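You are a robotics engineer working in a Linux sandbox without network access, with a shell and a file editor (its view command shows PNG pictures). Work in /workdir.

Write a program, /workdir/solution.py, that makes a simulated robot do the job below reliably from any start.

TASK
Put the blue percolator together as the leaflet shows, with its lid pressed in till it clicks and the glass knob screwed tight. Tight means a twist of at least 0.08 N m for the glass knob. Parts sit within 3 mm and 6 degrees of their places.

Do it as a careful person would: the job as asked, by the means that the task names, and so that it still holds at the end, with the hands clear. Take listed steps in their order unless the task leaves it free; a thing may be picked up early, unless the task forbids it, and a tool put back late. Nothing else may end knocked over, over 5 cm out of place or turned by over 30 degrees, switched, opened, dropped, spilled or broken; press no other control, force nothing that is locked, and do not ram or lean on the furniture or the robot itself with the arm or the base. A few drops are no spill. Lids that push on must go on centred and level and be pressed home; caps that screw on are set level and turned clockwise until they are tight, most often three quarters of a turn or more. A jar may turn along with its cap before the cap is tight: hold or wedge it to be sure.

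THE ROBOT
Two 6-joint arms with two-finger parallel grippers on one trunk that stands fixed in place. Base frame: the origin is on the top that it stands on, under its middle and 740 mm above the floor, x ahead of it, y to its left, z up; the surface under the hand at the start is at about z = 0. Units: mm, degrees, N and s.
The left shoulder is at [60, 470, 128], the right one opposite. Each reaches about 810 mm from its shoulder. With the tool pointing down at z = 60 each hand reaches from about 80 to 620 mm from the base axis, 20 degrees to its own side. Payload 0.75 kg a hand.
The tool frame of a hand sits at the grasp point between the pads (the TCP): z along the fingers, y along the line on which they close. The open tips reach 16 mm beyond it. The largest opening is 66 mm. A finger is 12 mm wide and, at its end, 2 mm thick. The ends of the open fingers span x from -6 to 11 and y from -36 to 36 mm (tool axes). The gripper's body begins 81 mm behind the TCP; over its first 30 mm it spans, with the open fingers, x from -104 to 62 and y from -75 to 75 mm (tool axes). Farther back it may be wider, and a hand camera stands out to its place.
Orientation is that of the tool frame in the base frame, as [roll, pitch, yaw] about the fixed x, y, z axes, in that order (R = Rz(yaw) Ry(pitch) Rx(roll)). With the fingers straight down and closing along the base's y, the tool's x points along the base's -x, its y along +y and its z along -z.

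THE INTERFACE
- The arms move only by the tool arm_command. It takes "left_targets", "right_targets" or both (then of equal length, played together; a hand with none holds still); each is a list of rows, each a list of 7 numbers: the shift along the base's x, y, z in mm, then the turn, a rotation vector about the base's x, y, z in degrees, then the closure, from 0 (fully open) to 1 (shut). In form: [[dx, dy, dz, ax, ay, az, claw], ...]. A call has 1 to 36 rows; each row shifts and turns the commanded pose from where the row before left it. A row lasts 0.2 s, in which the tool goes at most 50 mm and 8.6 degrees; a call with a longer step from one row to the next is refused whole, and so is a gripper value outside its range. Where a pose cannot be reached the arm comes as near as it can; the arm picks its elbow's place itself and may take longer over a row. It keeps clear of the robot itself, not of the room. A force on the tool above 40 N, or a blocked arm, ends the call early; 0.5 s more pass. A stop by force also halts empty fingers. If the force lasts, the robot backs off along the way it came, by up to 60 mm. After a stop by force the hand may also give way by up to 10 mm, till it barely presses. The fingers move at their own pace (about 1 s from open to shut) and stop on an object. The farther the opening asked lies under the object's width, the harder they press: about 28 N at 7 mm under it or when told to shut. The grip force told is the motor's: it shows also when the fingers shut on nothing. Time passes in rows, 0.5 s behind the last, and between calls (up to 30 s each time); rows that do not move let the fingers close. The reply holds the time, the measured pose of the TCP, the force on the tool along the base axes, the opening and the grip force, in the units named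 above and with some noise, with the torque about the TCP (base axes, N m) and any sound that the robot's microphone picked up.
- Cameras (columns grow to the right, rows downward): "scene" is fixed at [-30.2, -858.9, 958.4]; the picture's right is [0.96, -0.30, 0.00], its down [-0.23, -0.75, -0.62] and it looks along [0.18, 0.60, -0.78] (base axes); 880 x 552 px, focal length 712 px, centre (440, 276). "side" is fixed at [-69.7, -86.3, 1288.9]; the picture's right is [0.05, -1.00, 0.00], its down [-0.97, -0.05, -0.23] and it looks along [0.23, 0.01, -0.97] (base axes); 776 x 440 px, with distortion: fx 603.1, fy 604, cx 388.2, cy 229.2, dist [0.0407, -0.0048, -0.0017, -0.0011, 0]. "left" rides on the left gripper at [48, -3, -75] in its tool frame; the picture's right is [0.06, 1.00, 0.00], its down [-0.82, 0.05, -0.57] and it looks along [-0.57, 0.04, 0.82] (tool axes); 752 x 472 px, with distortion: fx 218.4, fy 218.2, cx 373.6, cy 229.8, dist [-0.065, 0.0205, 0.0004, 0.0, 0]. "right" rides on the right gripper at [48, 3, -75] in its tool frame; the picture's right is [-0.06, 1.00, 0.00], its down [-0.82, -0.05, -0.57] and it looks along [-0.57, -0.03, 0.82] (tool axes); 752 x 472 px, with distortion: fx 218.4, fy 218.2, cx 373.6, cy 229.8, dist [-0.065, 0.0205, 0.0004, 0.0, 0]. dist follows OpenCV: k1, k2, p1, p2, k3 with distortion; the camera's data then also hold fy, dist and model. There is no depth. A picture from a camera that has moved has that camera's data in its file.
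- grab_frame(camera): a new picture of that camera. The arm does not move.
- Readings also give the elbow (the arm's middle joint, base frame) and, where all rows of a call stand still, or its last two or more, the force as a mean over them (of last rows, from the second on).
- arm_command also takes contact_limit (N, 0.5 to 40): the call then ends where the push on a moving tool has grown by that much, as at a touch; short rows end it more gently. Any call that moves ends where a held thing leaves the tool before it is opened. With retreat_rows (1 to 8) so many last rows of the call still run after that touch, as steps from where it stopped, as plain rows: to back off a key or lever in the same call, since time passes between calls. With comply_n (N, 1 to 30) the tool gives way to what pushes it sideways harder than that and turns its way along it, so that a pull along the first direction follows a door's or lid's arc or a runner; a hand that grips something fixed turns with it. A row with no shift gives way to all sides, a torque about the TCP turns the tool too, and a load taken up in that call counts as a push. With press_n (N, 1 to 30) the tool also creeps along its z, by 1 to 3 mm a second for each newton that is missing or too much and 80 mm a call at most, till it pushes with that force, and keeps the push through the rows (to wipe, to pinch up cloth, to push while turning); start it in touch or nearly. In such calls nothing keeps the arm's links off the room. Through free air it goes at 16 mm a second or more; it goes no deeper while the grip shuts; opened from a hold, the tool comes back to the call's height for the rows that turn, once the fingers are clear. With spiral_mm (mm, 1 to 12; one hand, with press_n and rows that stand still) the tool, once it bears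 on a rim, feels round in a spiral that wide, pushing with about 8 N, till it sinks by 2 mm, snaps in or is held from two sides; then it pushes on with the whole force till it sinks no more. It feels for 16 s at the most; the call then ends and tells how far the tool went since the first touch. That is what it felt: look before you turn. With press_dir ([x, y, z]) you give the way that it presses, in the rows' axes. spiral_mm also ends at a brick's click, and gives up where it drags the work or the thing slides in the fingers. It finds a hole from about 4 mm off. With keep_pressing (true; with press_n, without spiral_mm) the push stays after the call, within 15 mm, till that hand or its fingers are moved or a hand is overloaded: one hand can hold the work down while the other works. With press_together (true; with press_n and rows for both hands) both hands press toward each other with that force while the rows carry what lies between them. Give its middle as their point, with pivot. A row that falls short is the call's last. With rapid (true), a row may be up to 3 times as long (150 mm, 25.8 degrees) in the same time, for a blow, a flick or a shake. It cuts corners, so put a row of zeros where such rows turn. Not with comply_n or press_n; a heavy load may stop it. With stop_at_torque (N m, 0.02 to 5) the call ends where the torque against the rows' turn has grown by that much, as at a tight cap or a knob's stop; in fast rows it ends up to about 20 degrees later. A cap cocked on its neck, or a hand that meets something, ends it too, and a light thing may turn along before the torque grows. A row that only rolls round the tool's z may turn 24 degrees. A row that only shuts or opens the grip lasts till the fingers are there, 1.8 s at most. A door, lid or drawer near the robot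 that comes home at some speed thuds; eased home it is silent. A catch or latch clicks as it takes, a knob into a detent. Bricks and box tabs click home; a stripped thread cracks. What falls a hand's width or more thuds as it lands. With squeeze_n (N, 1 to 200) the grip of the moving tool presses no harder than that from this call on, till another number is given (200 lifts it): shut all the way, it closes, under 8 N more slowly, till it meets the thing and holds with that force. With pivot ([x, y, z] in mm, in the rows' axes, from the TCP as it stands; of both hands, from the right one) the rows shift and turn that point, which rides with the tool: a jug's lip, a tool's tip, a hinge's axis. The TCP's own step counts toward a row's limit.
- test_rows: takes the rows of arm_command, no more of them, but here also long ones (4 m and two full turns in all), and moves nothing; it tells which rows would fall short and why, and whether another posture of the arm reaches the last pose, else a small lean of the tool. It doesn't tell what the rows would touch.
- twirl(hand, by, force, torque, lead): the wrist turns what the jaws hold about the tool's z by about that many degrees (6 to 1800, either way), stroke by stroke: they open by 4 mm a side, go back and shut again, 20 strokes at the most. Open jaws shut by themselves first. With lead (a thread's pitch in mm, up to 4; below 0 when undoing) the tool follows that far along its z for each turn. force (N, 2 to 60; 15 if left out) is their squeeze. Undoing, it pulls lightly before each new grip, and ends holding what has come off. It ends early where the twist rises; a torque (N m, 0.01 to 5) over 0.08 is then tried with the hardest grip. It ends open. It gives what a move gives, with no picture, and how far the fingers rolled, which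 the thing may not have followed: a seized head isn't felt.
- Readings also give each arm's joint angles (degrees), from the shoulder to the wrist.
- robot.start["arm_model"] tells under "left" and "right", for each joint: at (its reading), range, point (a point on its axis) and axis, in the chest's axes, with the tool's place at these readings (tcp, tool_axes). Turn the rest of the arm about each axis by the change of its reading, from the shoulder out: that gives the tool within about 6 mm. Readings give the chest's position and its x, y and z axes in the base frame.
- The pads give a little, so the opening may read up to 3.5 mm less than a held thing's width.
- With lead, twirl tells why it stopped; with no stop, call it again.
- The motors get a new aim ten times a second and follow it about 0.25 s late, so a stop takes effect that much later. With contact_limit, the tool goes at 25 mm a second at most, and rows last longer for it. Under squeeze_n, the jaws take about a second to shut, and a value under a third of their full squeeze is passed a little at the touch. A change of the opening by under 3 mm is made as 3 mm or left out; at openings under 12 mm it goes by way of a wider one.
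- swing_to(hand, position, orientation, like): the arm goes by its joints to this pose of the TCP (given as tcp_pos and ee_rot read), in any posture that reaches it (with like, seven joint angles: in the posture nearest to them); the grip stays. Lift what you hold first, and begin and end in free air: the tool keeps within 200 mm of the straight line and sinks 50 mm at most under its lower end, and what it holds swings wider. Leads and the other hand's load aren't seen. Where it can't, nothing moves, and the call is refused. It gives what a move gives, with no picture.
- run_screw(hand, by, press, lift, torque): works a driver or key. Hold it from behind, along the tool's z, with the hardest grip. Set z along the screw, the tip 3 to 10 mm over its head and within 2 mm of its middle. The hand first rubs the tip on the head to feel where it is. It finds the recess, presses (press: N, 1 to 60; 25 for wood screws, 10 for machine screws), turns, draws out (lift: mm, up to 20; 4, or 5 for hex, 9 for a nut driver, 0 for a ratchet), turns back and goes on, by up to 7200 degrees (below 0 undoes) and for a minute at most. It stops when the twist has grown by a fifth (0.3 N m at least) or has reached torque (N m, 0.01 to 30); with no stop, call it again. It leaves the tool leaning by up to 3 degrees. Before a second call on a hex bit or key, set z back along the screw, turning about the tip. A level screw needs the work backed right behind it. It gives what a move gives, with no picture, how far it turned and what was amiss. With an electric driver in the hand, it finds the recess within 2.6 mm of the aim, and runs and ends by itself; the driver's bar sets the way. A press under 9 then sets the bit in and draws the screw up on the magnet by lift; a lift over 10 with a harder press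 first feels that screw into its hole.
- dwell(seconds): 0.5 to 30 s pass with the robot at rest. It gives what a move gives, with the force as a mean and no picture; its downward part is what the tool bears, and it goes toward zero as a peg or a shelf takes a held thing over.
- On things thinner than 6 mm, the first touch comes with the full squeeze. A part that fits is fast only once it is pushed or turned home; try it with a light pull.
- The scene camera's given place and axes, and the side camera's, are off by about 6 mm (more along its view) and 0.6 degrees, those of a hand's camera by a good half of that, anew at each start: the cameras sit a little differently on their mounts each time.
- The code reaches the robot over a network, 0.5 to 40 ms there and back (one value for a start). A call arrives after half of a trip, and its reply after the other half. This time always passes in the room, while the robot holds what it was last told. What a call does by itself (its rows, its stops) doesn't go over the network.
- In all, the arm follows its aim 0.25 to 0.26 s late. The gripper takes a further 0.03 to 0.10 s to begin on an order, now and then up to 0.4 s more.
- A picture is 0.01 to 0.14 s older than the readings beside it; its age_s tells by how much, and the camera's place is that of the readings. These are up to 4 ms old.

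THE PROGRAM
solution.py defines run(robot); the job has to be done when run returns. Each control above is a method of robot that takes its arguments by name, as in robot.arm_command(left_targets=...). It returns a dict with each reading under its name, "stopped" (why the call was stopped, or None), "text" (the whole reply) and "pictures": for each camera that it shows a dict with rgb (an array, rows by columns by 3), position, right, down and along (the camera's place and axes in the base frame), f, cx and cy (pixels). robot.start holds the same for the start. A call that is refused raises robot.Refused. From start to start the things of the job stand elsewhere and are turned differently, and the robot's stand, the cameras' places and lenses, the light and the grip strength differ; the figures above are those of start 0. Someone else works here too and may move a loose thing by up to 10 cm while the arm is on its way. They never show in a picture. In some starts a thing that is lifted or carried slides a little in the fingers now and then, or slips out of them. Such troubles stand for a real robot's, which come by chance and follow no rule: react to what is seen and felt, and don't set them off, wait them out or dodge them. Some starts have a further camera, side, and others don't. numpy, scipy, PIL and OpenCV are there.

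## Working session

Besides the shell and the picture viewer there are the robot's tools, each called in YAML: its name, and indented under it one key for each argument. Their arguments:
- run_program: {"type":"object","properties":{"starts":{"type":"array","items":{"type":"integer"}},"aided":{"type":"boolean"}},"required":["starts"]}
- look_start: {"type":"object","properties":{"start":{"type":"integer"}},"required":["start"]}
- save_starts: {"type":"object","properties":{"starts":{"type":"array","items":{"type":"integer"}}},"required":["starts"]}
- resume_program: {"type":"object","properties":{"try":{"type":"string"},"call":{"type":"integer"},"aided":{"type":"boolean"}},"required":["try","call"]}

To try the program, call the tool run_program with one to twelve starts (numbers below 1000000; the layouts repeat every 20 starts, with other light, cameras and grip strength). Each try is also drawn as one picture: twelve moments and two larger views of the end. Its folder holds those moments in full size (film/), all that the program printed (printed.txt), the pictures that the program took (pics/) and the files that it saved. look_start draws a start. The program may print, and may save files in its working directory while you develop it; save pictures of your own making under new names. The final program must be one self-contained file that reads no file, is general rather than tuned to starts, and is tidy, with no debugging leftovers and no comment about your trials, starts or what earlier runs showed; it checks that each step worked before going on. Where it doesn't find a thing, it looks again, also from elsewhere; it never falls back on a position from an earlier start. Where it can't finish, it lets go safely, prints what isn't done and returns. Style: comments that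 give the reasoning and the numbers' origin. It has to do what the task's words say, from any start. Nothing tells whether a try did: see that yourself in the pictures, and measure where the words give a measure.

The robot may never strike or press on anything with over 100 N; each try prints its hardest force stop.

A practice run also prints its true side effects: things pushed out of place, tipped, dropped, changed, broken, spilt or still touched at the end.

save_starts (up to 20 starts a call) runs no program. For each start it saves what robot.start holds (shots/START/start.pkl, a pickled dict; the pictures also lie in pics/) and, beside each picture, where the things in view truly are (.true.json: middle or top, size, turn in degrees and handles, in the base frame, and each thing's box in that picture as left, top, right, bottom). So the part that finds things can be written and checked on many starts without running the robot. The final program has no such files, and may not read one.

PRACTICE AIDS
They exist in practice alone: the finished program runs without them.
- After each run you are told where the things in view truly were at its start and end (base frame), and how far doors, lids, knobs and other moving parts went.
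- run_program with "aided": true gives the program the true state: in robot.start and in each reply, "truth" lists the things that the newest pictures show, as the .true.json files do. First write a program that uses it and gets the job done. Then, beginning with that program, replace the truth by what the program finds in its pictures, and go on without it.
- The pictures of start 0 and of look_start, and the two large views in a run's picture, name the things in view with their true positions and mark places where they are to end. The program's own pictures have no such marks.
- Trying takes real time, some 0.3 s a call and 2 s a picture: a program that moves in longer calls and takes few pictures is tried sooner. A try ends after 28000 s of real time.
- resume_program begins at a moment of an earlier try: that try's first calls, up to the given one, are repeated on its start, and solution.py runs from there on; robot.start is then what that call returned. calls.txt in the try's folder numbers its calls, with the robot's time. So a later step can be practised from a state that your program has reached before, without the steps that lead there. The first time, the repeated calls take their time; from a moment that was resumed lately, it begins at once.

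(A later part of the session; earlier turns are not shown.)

```bash
cd /workdir && cat dev/hooks.py && cat exp/e16.py exp/none.py && cat dev/tq.py dev/tight.py && tail -80 runs/051_start262/log.txt | cut -c1-220
```

```text
# ======== development hooks (not part of the final program)
import pickle, time, os, copy, traceback
np.set_printoptions(precision=1,suppress=True,linewidth=200)
NAMES={'percolator pot':'pot','pump stem':'stem','percolator basket':'basket','spreader plate':'plate','percolator lid':'lid','glass knob':'knob','leaflet':'leaflet'}
LOG=[]
def log(*a): LOG.append('%4d '%SPY.n+' '.join(str(x) for x in a))
class Spy:
    def __init__(s,robot):
        global SPY; SPY=s
        s.r=robot; s.start=robot.start; s.Refused=robot.Refused; s.n=0; s.truth={}; s.calls=[]; s.shots=[]; s.states=[]; s.note(robot.start); s.t=0
        if not {'left','right'}<=set(robot.start.get('pictures',{})) or 'left_tcp_pos' not in robot.start:
            s.start=dict(robot.dwell(seconds=.5)); s.start['pictures']={}; s.n=3
            for c in ('left','right'): r=robot.grab_frame(camera=c); s.note(r); s.start['pictures'].update(r['pictures'])
    def note(s,r):
        s.fresh=set()
        for t in r.get('truth') or []:
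            if t['name'] in NAMES: s.truth[NAMES[t['name']]]=t; s.fresh.add(NAMES[t['name']])
    def __getattr__(s,name):
        f=getattr(s.r,name)
        def g(**kw):
            r=f(**kw); s.n+=1; s.note(r); s.t=r.get('t',s.t)
            s.calls.append((s.n,name,kw,{k:v for k,v in r.items() if k!='pictures'}))
            if name!='grab_frame':
                extra=[l for l in r['text'].split('\n') if not l.startswith(('t:','left_','right_','chest','left joints allow','right joints allow','stops so far'))]
                if r.get('stopped') or extra: log('   !!',r.get('stopped'),' | '.join(extra)[:300])
            return r
        return g
def dev_draw(shot,ms,tag,n):
    im=((shot.rgb/255)**.75*255).astype(np.uint8); z=2
    out=cv2.resize(im[:430,126:626],None,fx=z,fy=z,interpolation=cv2.INTER_CUBIC)
    for name,m,ok in ms:
        if m.count:
            for q in m.project(m.shift)[0]: cv2.circle(out,tuple(np.round(((q-[126,0]+.5)*z-.5)*16).astype(int)),14,(255,0,0) if ok else (255,255,0),-1,cv2.LINE_AA,4)
    out=out[::-1,::-1].copy()
    t='%d %s '%(n,tag)+' '.join('%s %.2f'%(a,m.share) for a,m,ok in ms if m.count)
    cv2.putText(out,t,(4,24),0,.8,(0,0,0),4); cv2.putText(out,t,(4,24),0,.8,(255,255,0),2)
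    os.makedirs('dbg',exist_ok=True); cv2.imwrite('dbg/%04d.jpg'%n,out[...,::-1],[1,85])
def tr(n):
    t=SPY.truth.get(n); return '' if not t else '{%s %s t%s y%.0f z%s}'%(n,t['centre'][:2],t['tilt'],t['yaw'],t['foot_top_z'][0])
MS=[]; STACK=[]; WORLD=[None]
_match,_accept=World.match,World.accept
def match_(self,shot,name,last=None):
    m=_match(self,shot,name,last)
    if self is WORLD[0]: MS.append([name,m,False])
    return m
def accept_(self,m):
    _accept(self,m)
    for e in MS:
        if e[1] is m: e[2]=True
World.match,World.accept=match_,accept_
_look=Job.look
def look_(self,arm,fingers=False,**kw):
    W=WORLD[0]=self.world; MS.clear(); before=copy.deepcopy((W.x,W.P,W.anchor,W.holder,W.leaflet,W.handles,W.on))
    s=_look(self,arm,fingers,**kw); h=self.held(arm); tag=STACK[-1] if STACK else ''
    log('  look',' '.join('%s%s %.2f/%d/s%.0f'%('' if ok else '~',n,m.share,m.count,m.surprise) for n,m,ok in MS if m.count and (n!='tool' or not ok)),
        ('| hand %s lean %s gap %.1f %s'%(W.where(h)[:3,3],np.degrees(W.where(h)[:2,2]),arm.gap,tr(h))) if h else '')
    dev_draw(s,list(MS),tag,SPY.n); SPY.shots.append((SPY.n,tag,arm.side,s.mount,s.gap,before,copy.deepcopy(SPY.truth)))
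    return s
Job.look=look_
def traced(cls,name,after=None,save=False):
    f=getattr(cls,name)
    def g(self,*a,**k):
        if cls is Job and name!='find': log(name,*[x.side if isinstance(x,Arm) else (x.side,polar(x.side,x.tool).round(),type(x.grip).__name__,x.spot) if isinstance(x,Leg) else x for x in a if not(isinstance(x,np.ndarray) and x.ndim>1) and not isinstance(x,list)]); STACK.append(name)
        if save: SPY.states.append((SPY.n,name,dev_state(self)))
        n=SPY.n
        try: r=f(self,*a,**k)
        finally:
            if cls is Job and name!='find': STACK.pop()
        if after and SPY.n>n: after(self,r,SPY.n-n,*a)
        return r
    setattr(cls,name,g)
def dev_state(job):
    W=job.world
    return copy.deepcopy(dict(world=W.__dict__,job={k:v for k,v in job.__dict__.items() if k not in('world','arms')},arms={s:{k:v for k,v in a.__dict__.items() if k not in('robot','world')} for s,a in job.arms.items()}))
def dev_restore(job,run,n):
    st=[s for s in pickle.load(open('/workdir/runs/%s/calls.pkl'%run,'rb'))[2] if s[0]==n][0][2]
    job.world.__dict__.update(st['world']); job.__dict__.update(st['job'])
    for s,a in job.arms.items(): a.__dict__.update(st['arms'][s])
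def found(job,r,k,name):
    W=job.world; log('found',' '.join('%s %s'%(n,(W.where(n)[:2,3]-SPY.truth[n]['centre'][:2]) if n in SPY.truth else W.where(n)[:2,3]) for n in W.anchor if not W.holder[n]),'handle',list(W.handles)[:1],'leaflet',None if W.leaflet is None else W.leaflet[:2,3],tr('pot'))
traced(Job,'find',found)
for n_ in ('pick','fit','put_down','screw','recover','press_home','add','seek','hunt'): traced(Job,n_,save=True)
traced(Job,'leave',lambda j,r,k,arm,n:log('  seat',j.world.where(n)[:3,3]-j.world.where('pot')[:3,3],'lean %.1f'%lean_of(j.world.where(n)),tr(n),tr('pot')))
traced(Job,'inspect',lambda j,r,k,n,p,*x:log('  located %.2f'%r[0],*(() if r[1] is None else (SHAPES[n].middle(r[1]),'lean %.0f az %.0f'%(lean_of(r[1]),heading_of(r[1][:3,2])))),tr(n)))
traced(Arm,'approach',lambda a,r,k,goal,pt,w:log('  approach',k,'calls',a.miss(goal,pt),'drag %.1f'%a.drag))
traced(Arm,'lower',lambda a,r,k,goal,pt,*x:log('  lower',r,k,'calls',a.miss(goal,pt),'F %.1f drag %.1f'%(a.force,a.drag)))
_twist=Job.twist
def twist_(self,arm,*a):
    k=len(SPY.calls); r=_twist(self,arm,*a); C=[c[3] for c in SPY.calls[k:] if c[1]=='arm_command']
    log('  twist',r,'\n        tq',' '.join('%d'%round(100*c[arm.side+'_wrist_torque'][2]) for c in C),'\n        Fz',' '.join('%.0f'%c[arm.side+'_ft_force'][2] for c in C),'\n        z ',' '.join('%.1f'%c[arm.side+'_tcp_pos'][2] for c in C),'gap',arm.gap)
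    if SPY.truth: SPY.grab_frame(camera=arm.side); log('   ',tr('knob'),tr('lid'),tr('pot'))
    return r
Job.twist=twist_
_rk=review_knob
def review_knob(world,shots):
    a=world.where('knob'); s0=fit_knob(world,shots,a,5)[0]; s1,T=locate_knob(world,shots,SHAPES['knob'].middle(a)); _rk(world,shots)
    log('  review believed %.2f lean %.0f az %.0f | best %.2f lean %.0f az %.0f'%(s0,lean_of(a),heading_of(a[:3,2]),s1,lean_of(T),heading_of(T[:3,2])),'CHANGED' if not np.allclose(a,world.where('knob')) else '',tr('knob'))
_ps=plan_setting
def plan_setting(world,arm,name,wanted):
    r=_ps(world,arm,name,wanted); log('  setting',r,polar(arm.side,tool_for(leaning(name,world.where(name),r[2]),r[0],r[1])).round()); return r
_print=print
def print(*a): log('PRINT',*a); _print(SPY.n,*[str(x).replace('; the commanded pose is now the measured one','').replace(' (the readings are from after the stop)','') for x in a])
_run=run
def run(robot):
    spy=Spy(robot); t0=time.time()
    try: _run(spy)
    except Exception: log(traceback.format_exc()); _print(traceback.format_exc()[-600:])
    finally:
        _print('calls',spy.n,'t',spy.t,'real %.0f'%(time.time()-t0))
        open('log.txt','w').write('\n'.join(LOG)+'\n'); pickle.dump((spy.calls,spy.shots,spy.states),open('calls.pkl','wb'))

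# the first stroke, step by step
def which(robot):
    import glob
    S=robot.r.start
    for d in sorted(glob.glob('/workdir/runs/0[34]*/calls.pkl'))[::-1]:
        C,_,ST=pickle.load(open(d,'rb'))
        for n,name,st in ST:
            if name=='screw' and n>20:
                r=[c for c in C if c[0]==n][0][3]
                if 'right_tcp_pos' in r and all(norm(np.array(r[s+'_tcp_pos'])-S[s+'_tcp_pos'])<.8 for s in SHOULDER): return d.split('/')[-2],n
def _run(robot):
    run,n=which(robot); job=Job(robot); dev_restore(job,run,n)
    arm=job.arms[job.world.holder['knob']]; send=arm.send
    def state(d):
        SPY.grab_frame(camera=arm.side); T=SPY.truth
        _print(d[[0,1,2,5]],'rel %.0f pot %.0f tilt %s %s lid %s z %s F %.1f foot'%((T['knob']['yaw']-T['lid']['yaw'])%360,T['pot']['yaw'],T['lid']['tilt'],T['pot']['centre'][:2],T['lid']['centre'][:2],T['pot']['foot_top_z'],arm.force),carried(arm.tool,FOOT))
    def send_(aims):
        a=arm.aim; send(aims)
        if job.world.holder['knob']: state(gap_between(a,arm.aim))
    FOOT=job.world.where('knob')[:3,3]
    state(np.zeros(6)); arm.send=send_
    h=heading_of(arm.tool[:3,1])-90
    if hasattr(job,'bear_down'): job.bear_down(arm)
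    _twist(job,arm,h,h-90)

# torque about the tool's own z through the twist calls
exec(open('/workdir/dev/off.py').read()); import re
for run in sorted(sum([glob.glob('/workdir/runs/'+a+'*') for a in sys.argv[1:]],[])):
    L=open(run+'/log.txt').read().split('\n'); C={c[0]:c for c in pickle.load(open(run+'/calls.pkl','rb'))[0]}
    I=[i for i,l in enumerate(L) if ' twist ' in l]; print(run[-12:],[re.search(r'\{pot [^}]* y(-?\d+)',L[i+4]).group(1) for i in I])
    for i in I[1:]:
        n=int(L[i][:4]); k=len(L[i+1].split())-1; R=[]
        for m in range(n-k+1,n+1):
            _,_,kw,r=C[m]; s='left' if 'left_targets' in kw else 'right'; T=read_pose(r,s); t=np.array(r[s+'_wrist_torque']); F=np.array(r[s+'_ft_force'])
            R.append((-np.array(kw[s+'_targets'])[:,5].sum(),100*t[2],-100*t@T[:3,2],(F@T[:3,:3])[1],F[2]))
        for name,row in zip(('step','Tz','T6','Fy','Fz'),np.array(R).T):
            if name in os.environ.get('ROWS','step Tz T6 Fy'): print('%5s'%name,''.join('%3.0f'%v for v in row))
# knob turn relative to the lid, and last torques
import sys,glob,re,numpy as np
for run in sorted(sum([glob.glob('/workdir/runs/'+a+'*') for a in sys.argv[1:]],[])):
    L=open(run+'/log.txt').read().split('\n'); I=[i for i,l in enumerate(L) if ' twist ' in l]
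    if not I: print(run[-12:],'none'); continue
    y=lambda l,n:float(re.search(r'\{%s [^}]* y(-?\d+)'%n,l).group(1))
    k0=[y(l,'knob') for l in L[:I[0]] if '{knob' in l][-1]
    rel=[k0-y(L[I[0]+4],'lid')]+[y(L[i+4],'knob')-y(L[i+4],'lid') for i in I]
    d=[(a-b+20)%360-20 for a,b in zip(rel,rel[1:])]
    tq=sum([[int(v) for v in L[i+1].split()[1:]] for i in I],[]); F=sum([[int(v) for v in L[i+2].split()[1:]] for i in I],[])
    print(run[-12:],d,sum(d),'pot',round((y(L[I[-1]+4],'pot')-y(L[I[0]+4],'pot')+180)%360-180),'free',np.median(tq[:18]),'last',tq[-9:],'F',F[-3:])
 181 seek plate [332.5 252.5   9.1]
 181 pick plate ('left', array([-30., 314.,  27.,   0.,   0.,   0.,  -0.]), 'Grip', None)
 186   look plate 0.67/137/s1 pot 0.68/39/s4 
 189   look plate 0.65/130/s2 
 192   approach 3 calls [ 0.5 -0.1 -0.8] drag 4.5
 195   lower True 3 calls [0.6 0.  0.2] F 4.4 drag 4.3
 197   lower True 2 calls [ 1.  -0.1  0.1] F 4.2 drag 4.2
 199   look plate 0.60/121/s3 
 204   look plate 0.60/96/s1 ~pot 0.61/16/s3 | hand [ 3.4  0.2 26.3] lean [-0.6  1.2] gap 18.6 {plate [333.0, 316.0] t0 y-149 z34.0}
 204 fit left plate -65.5989025315102
 209   look plate 0.46/97/s6 basket 0.65/122/s4 ~stem 0.33/58/s1 pot 0.92/102/s1 | hand [ 3.3  0.2 26.8] lean [1.  0.5] gap 18.6 {plate [290.0, 59.0] t2 y175 z170.0}
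 214   approach 4 calls [-0.7 -0.4 -0.8] drag 3.0
 216   look plate 0.56/94/s7 basket 0.86/46/s1 pot 0.88/120/s1 | hand [ 3.6  0.2 26.3] lean [-0.8  0.6] gap 18.6 {plate [244.0, 74.0] t1 y176 z152.0}
 221   approach 5 calls [ 0.1 -0.1 -1.3] drag 3.2
 229   lower True 8 calls [0.2 0.2 0.3] F 1.7 drag 2.6
 232   lower True 3 calls [ 0.9 -0.7 -0.4] F 2.3 drag 2.6
 237   lower False 5 calls [-0.5  0.4 -6.6] F 9.6 drag 3.1
 237 leave left plate
 243   look plate 0.67/104/s1 basket 0.46/132/s4 stem 0.64/61/s2 pot 0.92/152/s1 
 243   seat [ -0.1  -0.6 116.8] lean 1.0 {plate [244.0, 73.0] t0 y176 z116.0} {pot [243.0, 73.0] t0 y-130 z0.0}
 243 add lid
 243 pick lid ('right', array([ 51., 251.,  38.,   0.,  -0.,  18.,  -0.]), 'Grip', None)
 249   look lid 0.72/166/s3 knob 0.76/61/s3 
 252   look lid 0.77/150/s1 knob 0.67/62/s0 
 255   approach 3 calls [-0.1 -0.3  0.3] drag 4.8
 257   lower True 2 calls [-0.6 -0.7  0.4] F 4.4 drag 4.8
 259   lower True 2 calls [-0.5 -0.7  0.2] F 4.3 drag 4.6
 261   look lid 0.79/147/s0 knob 0.67/39/s0 
 266   look lid 0.77/128/s0 knob 0.72/62/s3 | hand [-2.4  0.  38.3] lean [17.5 -0.4] gap 33.0 {lid [219.0, -280.0] t0 y-125 z34.0}
 266 fit right lid 191.60810765661319
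 271   look lid 0.65/128/s2 ~plate 0.99/19/s1 pot 0.82/106/s2 | hand [-2.3  0.  38.3] lean [17.9 -0. ] gap 33.0 {lid [221.0, 34.0] t1 y15 z165.0}
 281   approach 9 calls [-0.6 -1.3 -1.4] drag 4.9
 283   look lid 0.75/128/s0 plate 0.72/45/s1 stem 0.90/52/s7 | hand [-2.3  0.  38.4] lean [18.1 -0. ] gap 33.0 {lid [244.0, 76.0] t1 y15 z144.0}
 295   approach 12 calls [0.7 0.6 1.2] drag 4.5
 307   lower False 12 calls [-0.2 -0.6 -7.7] F 9.5 drag 4.4
 307 press_home right [-2.3  0.  38.4]
 321    !! None heard: snap
 321   lower True 14 calls [  0.   -1.  -18.8] F 16.5 drag 4.4
 321 leave right lid
 326   look lid 0.72/151/s1 
 326   seat [ -0.5  -1.3 128.7] lean 0.3 {lid [244.0, 71.0] t0 y17 z129.0} {pot [242.0, 70.0] t0 y-130 z0.0}
 326 add knob
 326 pick knob ('right', array([ 12., 261.,  24.,  74.,   0.,   0.,   0.]), 'Grip', array([350.,   0.,   0.]))
 331   look knob 0.71/52/s1 
 334   look knob 0.73/52/s2 
 337   approach 3 calls [ 0.2  0.3 -0.8] drag 4.9
 342   lower True 5 calls [ 0.3 -1.2 -0.6] F 3.6 drag 4.4
 344   lower True 2 calls [ 0.9 -0.1 -0.3] F 5.4 drag 4.5
 346   look knob 0.69/60/s3 
 346   review believed 1.22 lean 0 az 99 | best 1.27 lean 0 az 0  {knob [321.0, -417.0] t0 y124 z0.0}
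 351   look knob 0.66/39/s3 | hand [ 5.4 -0.4 24.2] lean [-3.   0.8] gap 32.0 {knob [321.0, -418.0] t1 y125 z35.0}
 351 put_down right knob [350.   0.   0.]
 351   setting (array([350.,   0.,   0.]), -31.67546873810921, 0) [ 58. 552.  24. -90.   1.  -3.  -0.]
 355   look knob 0.81/38/s5 | hand [ 4.8 -0.2 24.1] lean [-0.6  0.8] gap 32.0 {knob [352.0, 3.0] t3 y6 z29.0}
 359   approach 4 calls [ 0.1  1.5 -0.7] drag 4.2
 368   lower False 9 calls [ -1.2  -1.3 -11.4] F 8.2 drag 3.6
 374   look knob 0.79/52/s0 
 374 pick knob ('left', array([-58., 556.,  24.,  30.,   0.,   0.,  -0.]), 'Grip', None)
 380   look knob 0.80/53/s2 ~pot 0.53/23/s5 
 383   look knob 0.77/51/s2 ~pot 0.58/14/s1 
 390   approach 7 calls [ 0.5 -0.4 -0. ] drag 3.9
 395   lower True 5 calls [ 0.5 -0.5 -0.3] F 2.8 drag 4.0
 398   lower True 3 calls [ 0.7 -0.5  2.3] F 3.4 drag 3.6
 400   look knob 0.82/60/s2 
 400   review believed 1.24 lean 0 az 156 | best 1.28 lean 0 az 0  {knob [354.0, 4.0] t0 y6 z0.0}
 405   look knob 0.82/37/s1 | hand [ 2.3  0.2 19.5] lean [ 0.7 -0.4] gap 32.3 {knob [355.0, 3.0] t0 y6 z35.0}
 405 fit left knob 84.19689109074851
 410   look knob 0.74/37/s0 lid 0.66/146/s6 | hand [ 2.1  0.1 19.8] lean [ 1.  -0.5] gap 32.3 {knob [272.0, 92.0] t2 y119 z185.0}
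 416   approach 5 calls [ 0.5 -0.4 -0.9] drag 3.9
 418   look knob 0.67/37/s1 lid 0.80/68/s14 | hand [ 2.3  0.2 20. ] lean [ 0.2 -0.7] gap 32.3 {knob [243.0, 72.0] t2 y119 z166.0}
 420   approach 2 calls [ 0.1  0.3 -0.6] drag 3.7
 423   lower True 3 calls [0.1 0.1 0.2] F 2.6 drag 3.6
 424   lower False 1 calls [ 0.1  0.5 -6.9] F 8.4 drag 3.6
 424 screw
 433   twist True 
        tq 3 13 9 4 4 18 21 16 18 
        Fz 4 4 5 3 2 4 3 3 2 
        z  177.0 176.8 176.8 176.7 176.7 176.9 176.9 176.9 176.9 gap 32.3
 434     {knob [247.0, 72.0] t0 y51 z154.0} {lid [247.0, 72.0] t0 y2 z129.0} {pot [245.0, 71.0] t0 y-144 z0.0}
 439 PRINT Not done: the knob got tight early, so it may be cocked.
```

```bash
cd /workdir && sed -n 110,372p src/d_plan.py
```

```text
        early = np.maximum.accumulate(np.r_[heights[1:], heights[-1]].clip(heights[0]))
        late = np.maximum.accumulate(np.r_[heights[-2::-1], heights[0]].clip(heights[-1]))[::-1]
        steps = [a] + [p * (1 - up) + z * up for p, z in zip(steps, np.minimum(early, late))] + [b]
        tools = [start]
        for p, q in zip(steps, steps[1:]):
            if norm(q - p) > 0.5:
                tools += [reachable(side, from_polar(side, r), 5)
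                          for r in np.linspace(p, q, int(abs(q - p)[2] / 30 + norm((q - p)[4:]) / 15) + 2)[1:]]
        tools = tools[1:] + [goal]
        clear = room.around(tools, points)
        lengths = norm(np.diff([T[:3, 3] for T in [start] + tools], axis=0), axis=1)
        if len(load):
            held = np.array([carried(T, load) for T in tools])
            lengths *= 1 + held[..., 2].min(1) / 100 + OVER_THINGS * (room.clearance(held * [1, 1, 0]).min(1) < 10)
        if clear.min() > min(0, room.around([start, goal], points).min()) - 3:
            ways.append((lengths.sum() + (np.maximum(0, 30 - clear) ** 2).sum(), tools))
    return min(ways, key=lambda w: w[0], default=(np.inf, None))


# How each part is taken: the fingertips' height on it, the gap that then reads, the opening (the
# basket is taken by its inner tube), the most that the tool may tilt before a finger fouls the
# part or the pot, how far aside it is held for a look past it, and its foot's height in the pot.
Grip = namedtuple("Grip", "tip width opening tilt aside seat")
GRIPS = {"stem": Grip(108, 7.6, 26, 24, 0, 4), "basket": Grip(29.5, 13.6, 25, 12, 47, 76),
         "plate": Grip(10.5, 19.0, 44, 18, 47, 116), "lid": Grip(22.5, 33.2, 58, 18, 47, 129),
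         "knob": Grip(7.5, 31.8, 60, 18, 35, 155.5)}
# How each is pinched when it has fallen over: how far off and up its axis (the lid, by its skirt), how far
# the tips go past that point, the gap and the opening, and the lean from which it surely falls back on its foot.
Pinch = namedtuple("Pinch", "out up depth width opening lean")
PINCHES = {"stem": Pinch(0, 42, 4, 7.6, 26, 15), "basket": Pinch(0, 22, 6, 59, 66, 20),
           "plate": Pinch(0, 6.5, 3, 61, 66, 75), "lid": Pinch(41.4, 0.5, 0.5, 3, 14, 75),
           "knob": Pinch(0, 14, 4, 31.8, 60, 15)}
# The leans at which each part can come to rest on the top.
RESTS = {"stem": (0, 99), "basket": (0, 90, 180), "plate": (0, 180), "lid": (0, 180),
         "knob": (0, 49, 95, 126, 180)}
TURNING_TIP = 15.5  # the knob sinks 5.5 mm into its socket, so it is turned with a higher grip than it is carried
MOUTH = {"stem": ("pot", 135), "basket": ("stem", 135), "plate": ("stem", 135), "lid": ("pot", 135),
         "knob": ("lid", 28)}  # the part that each goes into or over, and the height on it
KNOB_STOPS = [(-8, 0), (30, 0)]  # the knob is turned from its seat up to where the hand swings back
HOVER, NEAR = 65, 15  # heights of the fingertips over a part's top, for the two looks before a grasp


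def hold_for(name, tilt, tip=None):
    """A part's pose in the tool frame once it is grasped; a tilt dips one corner of the fingertips."""
    R = downward(0, tilt)
    return inverse(pose(((tip or GRIPS[name].tip) + 5 * abs(np.sin(np.radians(tilt)))) * UP - R @ TIP, R))


def overlap(name, hold):
    """How far an upright part stands up between the fingers."""
    return max(0.0, SHAPES[name].height - carried(inverse(hold), TIP)[2])


def tool_for(hold, place, heading):
    """The tool's pose at which a part, held so, stands upright at this place."""
    R = swing(downward(heading) @ hold[:3, 2], UP) @ downward(heading)
    return pose(place - R @ hold[:3, 3], R)


def leaning(name, hold, lean):
    """The hold to give tool_for so that the part rests with this lean, which spares the tool as much tilt."""
    R = swing(hold[:3, 2], -UP, lean) @ hold[:3, :3]
    T = pose(R=R.T) @ hold
    return pose(R @ [*SHAPES[name].middle(T)[:2], SHAPES[name].span(T)[0]], R)


def fouls_top(tool, hand):
    """Whether the hand would touch the top if it tilted 7 degrees more than meant."""
    return (carried(tool, hand)[:, 2] < 1.5 + 0.12 * (TIP[2] - hand[:, 2])).any()


def gets_there(side, tool, hand):
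    """Whether the arm takes this pose: it refuses to bring the hand under 90 mm within 112 mm of its own axis."""
    x, y, z = (carried(tool, hand) - SHOULDER[side] * [1, 1, 0]).T
    return not ((np.hypot(x, y) < 115) & (z < 93)).any() and not fouls_top(tool, hand) and in_reach(side, tool)


def in_bounds(tool, hand):
    """Whether the hand keeps well off the mast's head, and off a wall at the top's far edge (640 mm or more)."""
    x, y, z = carried(tool, hand).T
    return x.max() < 605 and not ((np.hypot(x + 90, y) < 130) & (z > 250)).any()


def clearance_at(room, side, name, hold, place, heading, stops):
    """The hand's least clearance with the part at these (up, ahead) from the place; -1 out of reach."""
    hand = hand_points(GRIPS[name].opening)
    tools = [tool_for(hold, place + up * UP + ahead * way(heading), heading) for up, ahead in stops]
    return room.around(tools, hand).min() if all(gets_there(side, T, hand) for T in tools) else -1.0


def stance(room, side, name, hold, place, stops):
    """The cost and the heading of the best stance at a place: facing outward, and 20 mm clear."""
    best, out = (np.inf, None), place - SHOULDER[side]
    for off in sorted(range(-135, 136, 15), key=abs) if norm(out[:2]) < 660 else ():
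        if abs(off) / 12 < best[0]:
            clear = clearance_at(room, side, name, hold, place, heading_of(out) + off, stops)
            cost = abs(off) / 12 + max(0, 20 - clear) ** 2 / 5
            if clear > 3 and cost < best[0]:
                best = (cost, heading_of(out) + off)
    return best


def stance_on_top(room, side, name, hold, place):
    """The stance for taking a part from the top, or for putting it there."""
    over = overlap(name, hold)
    return stance(room, side, name, hold, place, [(0, 0), (over + NEAR, 0), (over + HOVER, 0)])


def knob_stroke(room, side, hold, place):
    """The longest run of headings, clockwise, through which the hand can turn the knob at this place."""
    bearing, runs = heading_of(place - SHOULDER[side]), [[]]
    for off in range(150, -151, -10):
        if clearance_at(room, side, "knob", hold, place, bearing + off, KNOB_STOPS) > 12:
            runs[-1].append(bearing + off)
        else:
            runs.append([])
    return max(runs, key=len)


def stance_at_pot(world, side, name, hold):
    """The stance for putting a part in. The knob's is the start of a stroke, tilted only for want of reach."""
    room, tilt = Room(world, but=world.together("pot")), 180 - lean_of(hold)
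    base, height = MOUTH[name]
    mouth = carried(world.where(base), height * UP)
    if tilt > (14 if name == "knob" else GRIPS[name].tilt + 8):
        return np.inf, None
    if name == "knob":
        stroke = knob_stroke(room, side, hold, mouth)
        return (8 - len(stroke) / 4 + 2 * tilt**2, stroke[0]) if len(stroke) > 7 else (np.inf, None)
    return stance(room, side, name, hold, mouth, [(35, GRIPS[name].aside), (GRIPS[name].seat - mouth[2], 0)])


def free_spots(room, name):
    """Places well inside the top's edges where a part can stand with room round it."""
    spots = np.array([(x, y, 0.0) for x in range(20, 461, 30) for y in range(-330, 331, 30)])
    return spots[room.clearance(spots + 3 * UP) > SHAPES[name].radius + 35]


def over_pot(world, T):
    """Whether a part at T is in the pot or on it."""
    return bool(norm(T[:2, 3] - world.where("pot")[:2, 3]) < SHAPES["pot"].radius)


def stands(world, T):
    """Whether a part at T stands upright on the top."""
    return lean_of(T) < 8 and T[2, 3] < 6 and not over_pot(world, T)


# One leg of a part's way: the arm, the tool's pose and the grip to take it with, the spot on the top to put
# it down at (None: it goes into the pot if it can), and the key under which a failure to take it is noted.
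Leg = namedtuple("Leg", "side tool grip spot key")


def plan(world, name, failed):
    """The next leg for a part that stands on the top; None if no arm can bring it to the pot.

    Often no arm reaches both the part and the pot; then it goes by way of the top between the arms.
    Each time that an arm and a tilt have failed counts against them.
    """
    room, most = Room(world, but=[name]), GRIPS[name].tilt
    means = list(itertools.product(SHOULDER, (0, most / 2, most, -most / 2, -most)))
    holds = [hold_for(name, tilt) for _, tilt in means]
    leg = np.array([25 + abs(tilt) for _, tilt in means])  # the cost of carrying the part once

    def costs(place):
        return np.array([stance_on_top(room, side, name, hold, place)[0] for (side, _), hold in zip(means, holds)])
    first = costs(world.where(name)[:3, 3]) + leg + [20 * failed.count(m) ** 2 for m in means]
    last = np.array([stance_at_pot(world, side, name, hold)[0] for (side, _), hold in zip(means, holds)])
    best = (min(first + last), means[np.argmin(first + last)], None)
    if best[0] > 2 * min(leg):
        spots = free_spots(room, name)
        table = np.array([costs(spot) for spot in spots])
        onward = (table + leg + last).min(1)
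        onward = np.minimum(onward, (table + leg + (table + onward[:, None]).min(0)).min(1))
        # Of equally good spots, one that has room and lies on the way.
        detour = sum(norm(spots - world.where(end)[:3, 3], axis=1) for end in (name, "pot"))
        total = first + table + (onward + 150 / room.clearance(spots + 3 * UP) + detour / 150)[:, None]
        spot, how = np.unravel_index(total.argmin(), total.shape)
        if total.min() < best[0]:
            best = (total.min(), means[how], spots[spot])
    if np.isfinite(best[0]):
        (side, tilt), T = best[1], world.where(name)
        heading = stance_on_top(room, side, name, hold_for(name, tilt), T[:3, 3])[1]
        return Leg(side, tool_for(hold_for(name, tilt), T[:3, 3], heading), GRIPS[name], best[2], (side, tilt))
    return None


def ways_to_take(name, T):
    """The poses of the tool in which the fingers fit on a part at T, each with its grip."""
    grip, pinch = GRIPS[name], PINCHES[name]
    for spin, tilt in itertools.product(heading_of(T[2, :3]) + np.arange(0, 360, 15), range(-180, 180, 5)):
        R = downward(spin, tilt)
        if T[2, :3] @ R[:, 2] > -0.62:  # over 52 degrees from pointing down, the hand would lie on the top
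            continue
        if abs(tilt) <= (grip.tilt if name == "basket" else 40):
            hold = hold_for(name, tilt, max(grip.tip, SHAPES[name].height - 20))
            yield T @ tool_for(hold, np.zeros(3), spin), grip
        elif lean_of(T) > 30 or name == "basket":
            for out in {pinch.out, -pinch.out}:
                yield T @ pose(pinch.up * UP + out * R[:, 1] - R @ (TIP - pinch.depth * UP), R), pinch


def can_rest(name, hold, lean):
    """Whether the hand clears the top when the part, held so, rests on it with this lean."""
    return not fouls_top(tool_for(leaning(name, hold, lean), np.zeros(3), 0), hand_points(PINCHES[name].opening))


def can_stand(name, hold):
    return can_rest(name, hold, min(PINCHES[name].lean, 180 - lean_of(hold)))


def plan_rescue(world, name, T, failed=()):
    """The leg for a part at T that has fallen over, onto the pot or into a tight place; None if there is none.

    Its lean is best shared evenly between the tool's tilts at taking it and at standing it up.
    """
    room, legs = Room(world, but=[name] + world.together("pot") * over_pot(world, T)), []
    ways = [(0, *entry) for entry in ways_to_take(name, T)]
    if name == "knob":  # it is round enough to be taken as if it stood, if only to be laid down elsewhere
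        ways += [(300, *entry) for entry in ways_to_take(name, pose(SHAPES[name].middle(T) - 15 * UP))]
    for (cost, tool, grip), side in itertools.product(ways, SHOULDER):
        if in_reach(side, tool):
            off, hold = polar(side, tool)[3], inverse(tool) @ T
            leg = Leg(side, tool, grip, None, (side, round(off / 45), grip.width))
            cost = cost or (180 - lean_of(hold)) ** 2 / 100 + 50 * (not can_stand(name, hold))
            cost += (180 - lean_of(tool)) ** 2 / 100 + abs(off) / 12 + 20 * failed.count(leg.key) ** 2
            legs.append((cost, leg))
    best = (np.inf, None)
    for cost, leg in sorted(legs, key=lambda entry: entry[0]):
        hand, tools = hand_points(leg.grip.opening), [shifted(leg.tool, z=z) for z in (0, 40, 100)]
        if cost < best[0] and in_bounds(leg.tool, hand) and all(gets_there(leg.side, t, hand) for t in tools):
            clear = room.around(tools, hand_points(leg.grip.opening, slim=True)).min()
            if clear > 3 and cost + max(0, 20 - clear) ** 2 / 5 < best[0]:
                best = (cost + max(0, 20 - clear) ** 2 / 5, leg)
    return best[1]


def plan_setting(world, arm, name, wanted):
    """The spot (the wanted one, else a near and roomy one), the heading and the lean to put the held part down.

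    A part that was pinched as it lay may ask for more tilt than the hand has. It is then left to fall back
    on its foot, or else laid down where and how the next grip can stand it up.
    """
    room, held, shoulder = Room(world), world.where(name), SHOULDER[arm.side]
    spots = free_spots(room, name)
    costs = norm(spots - arm.tool[:3, 3], axis=1) + 8 * np.maximum(0, 120 - room.clearance(spots + 3 * UP))
    costs += 8 * np.maximum(0, norm(spots - shoulder, axis=1) - 500)
    spots = spots[np.argsort(costs * (spots != wanted).any(1))]
    for lean in [lean for lean in range(0, PINCHES[name].lean + 1, 5) if can_rest(name, held, lean)]:
        for spot in spots:
            heading = stance_on_top(room, arm.side, name, leaning(name, held, lean), spot)[1]
            if heading is not None:
                return spot, heading, lean
    leans = [lean for lean in (*RESTS[name][1:], 180 - lean_of(held)) if can_rest(name, held, lean)]
    for lean, spot, off in itertools.product(leans, spots[:20], (90, -90, 45, -45, 0)):
        hold, heading = leaning(name, held, lean), heading_of(spot - shoulder) + off
        if clearance_at(room, arm.side, name, hold, spot, heading, [(0, 0), (HOVER, 0)]) > 20:
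            T = tool_for(hold, spot, heading) @ held
            leg = plan_rescue(world, name, T)
            # No one grip turns a part by over 110 degrees.
            if leg and (can_stand(name, inverse(leg.tool) @ T) or lean > 110 + PINCHES[name].lean):
                return spot, heading, lean
    raise Failed("there is no room to put the %s down" % name)
```

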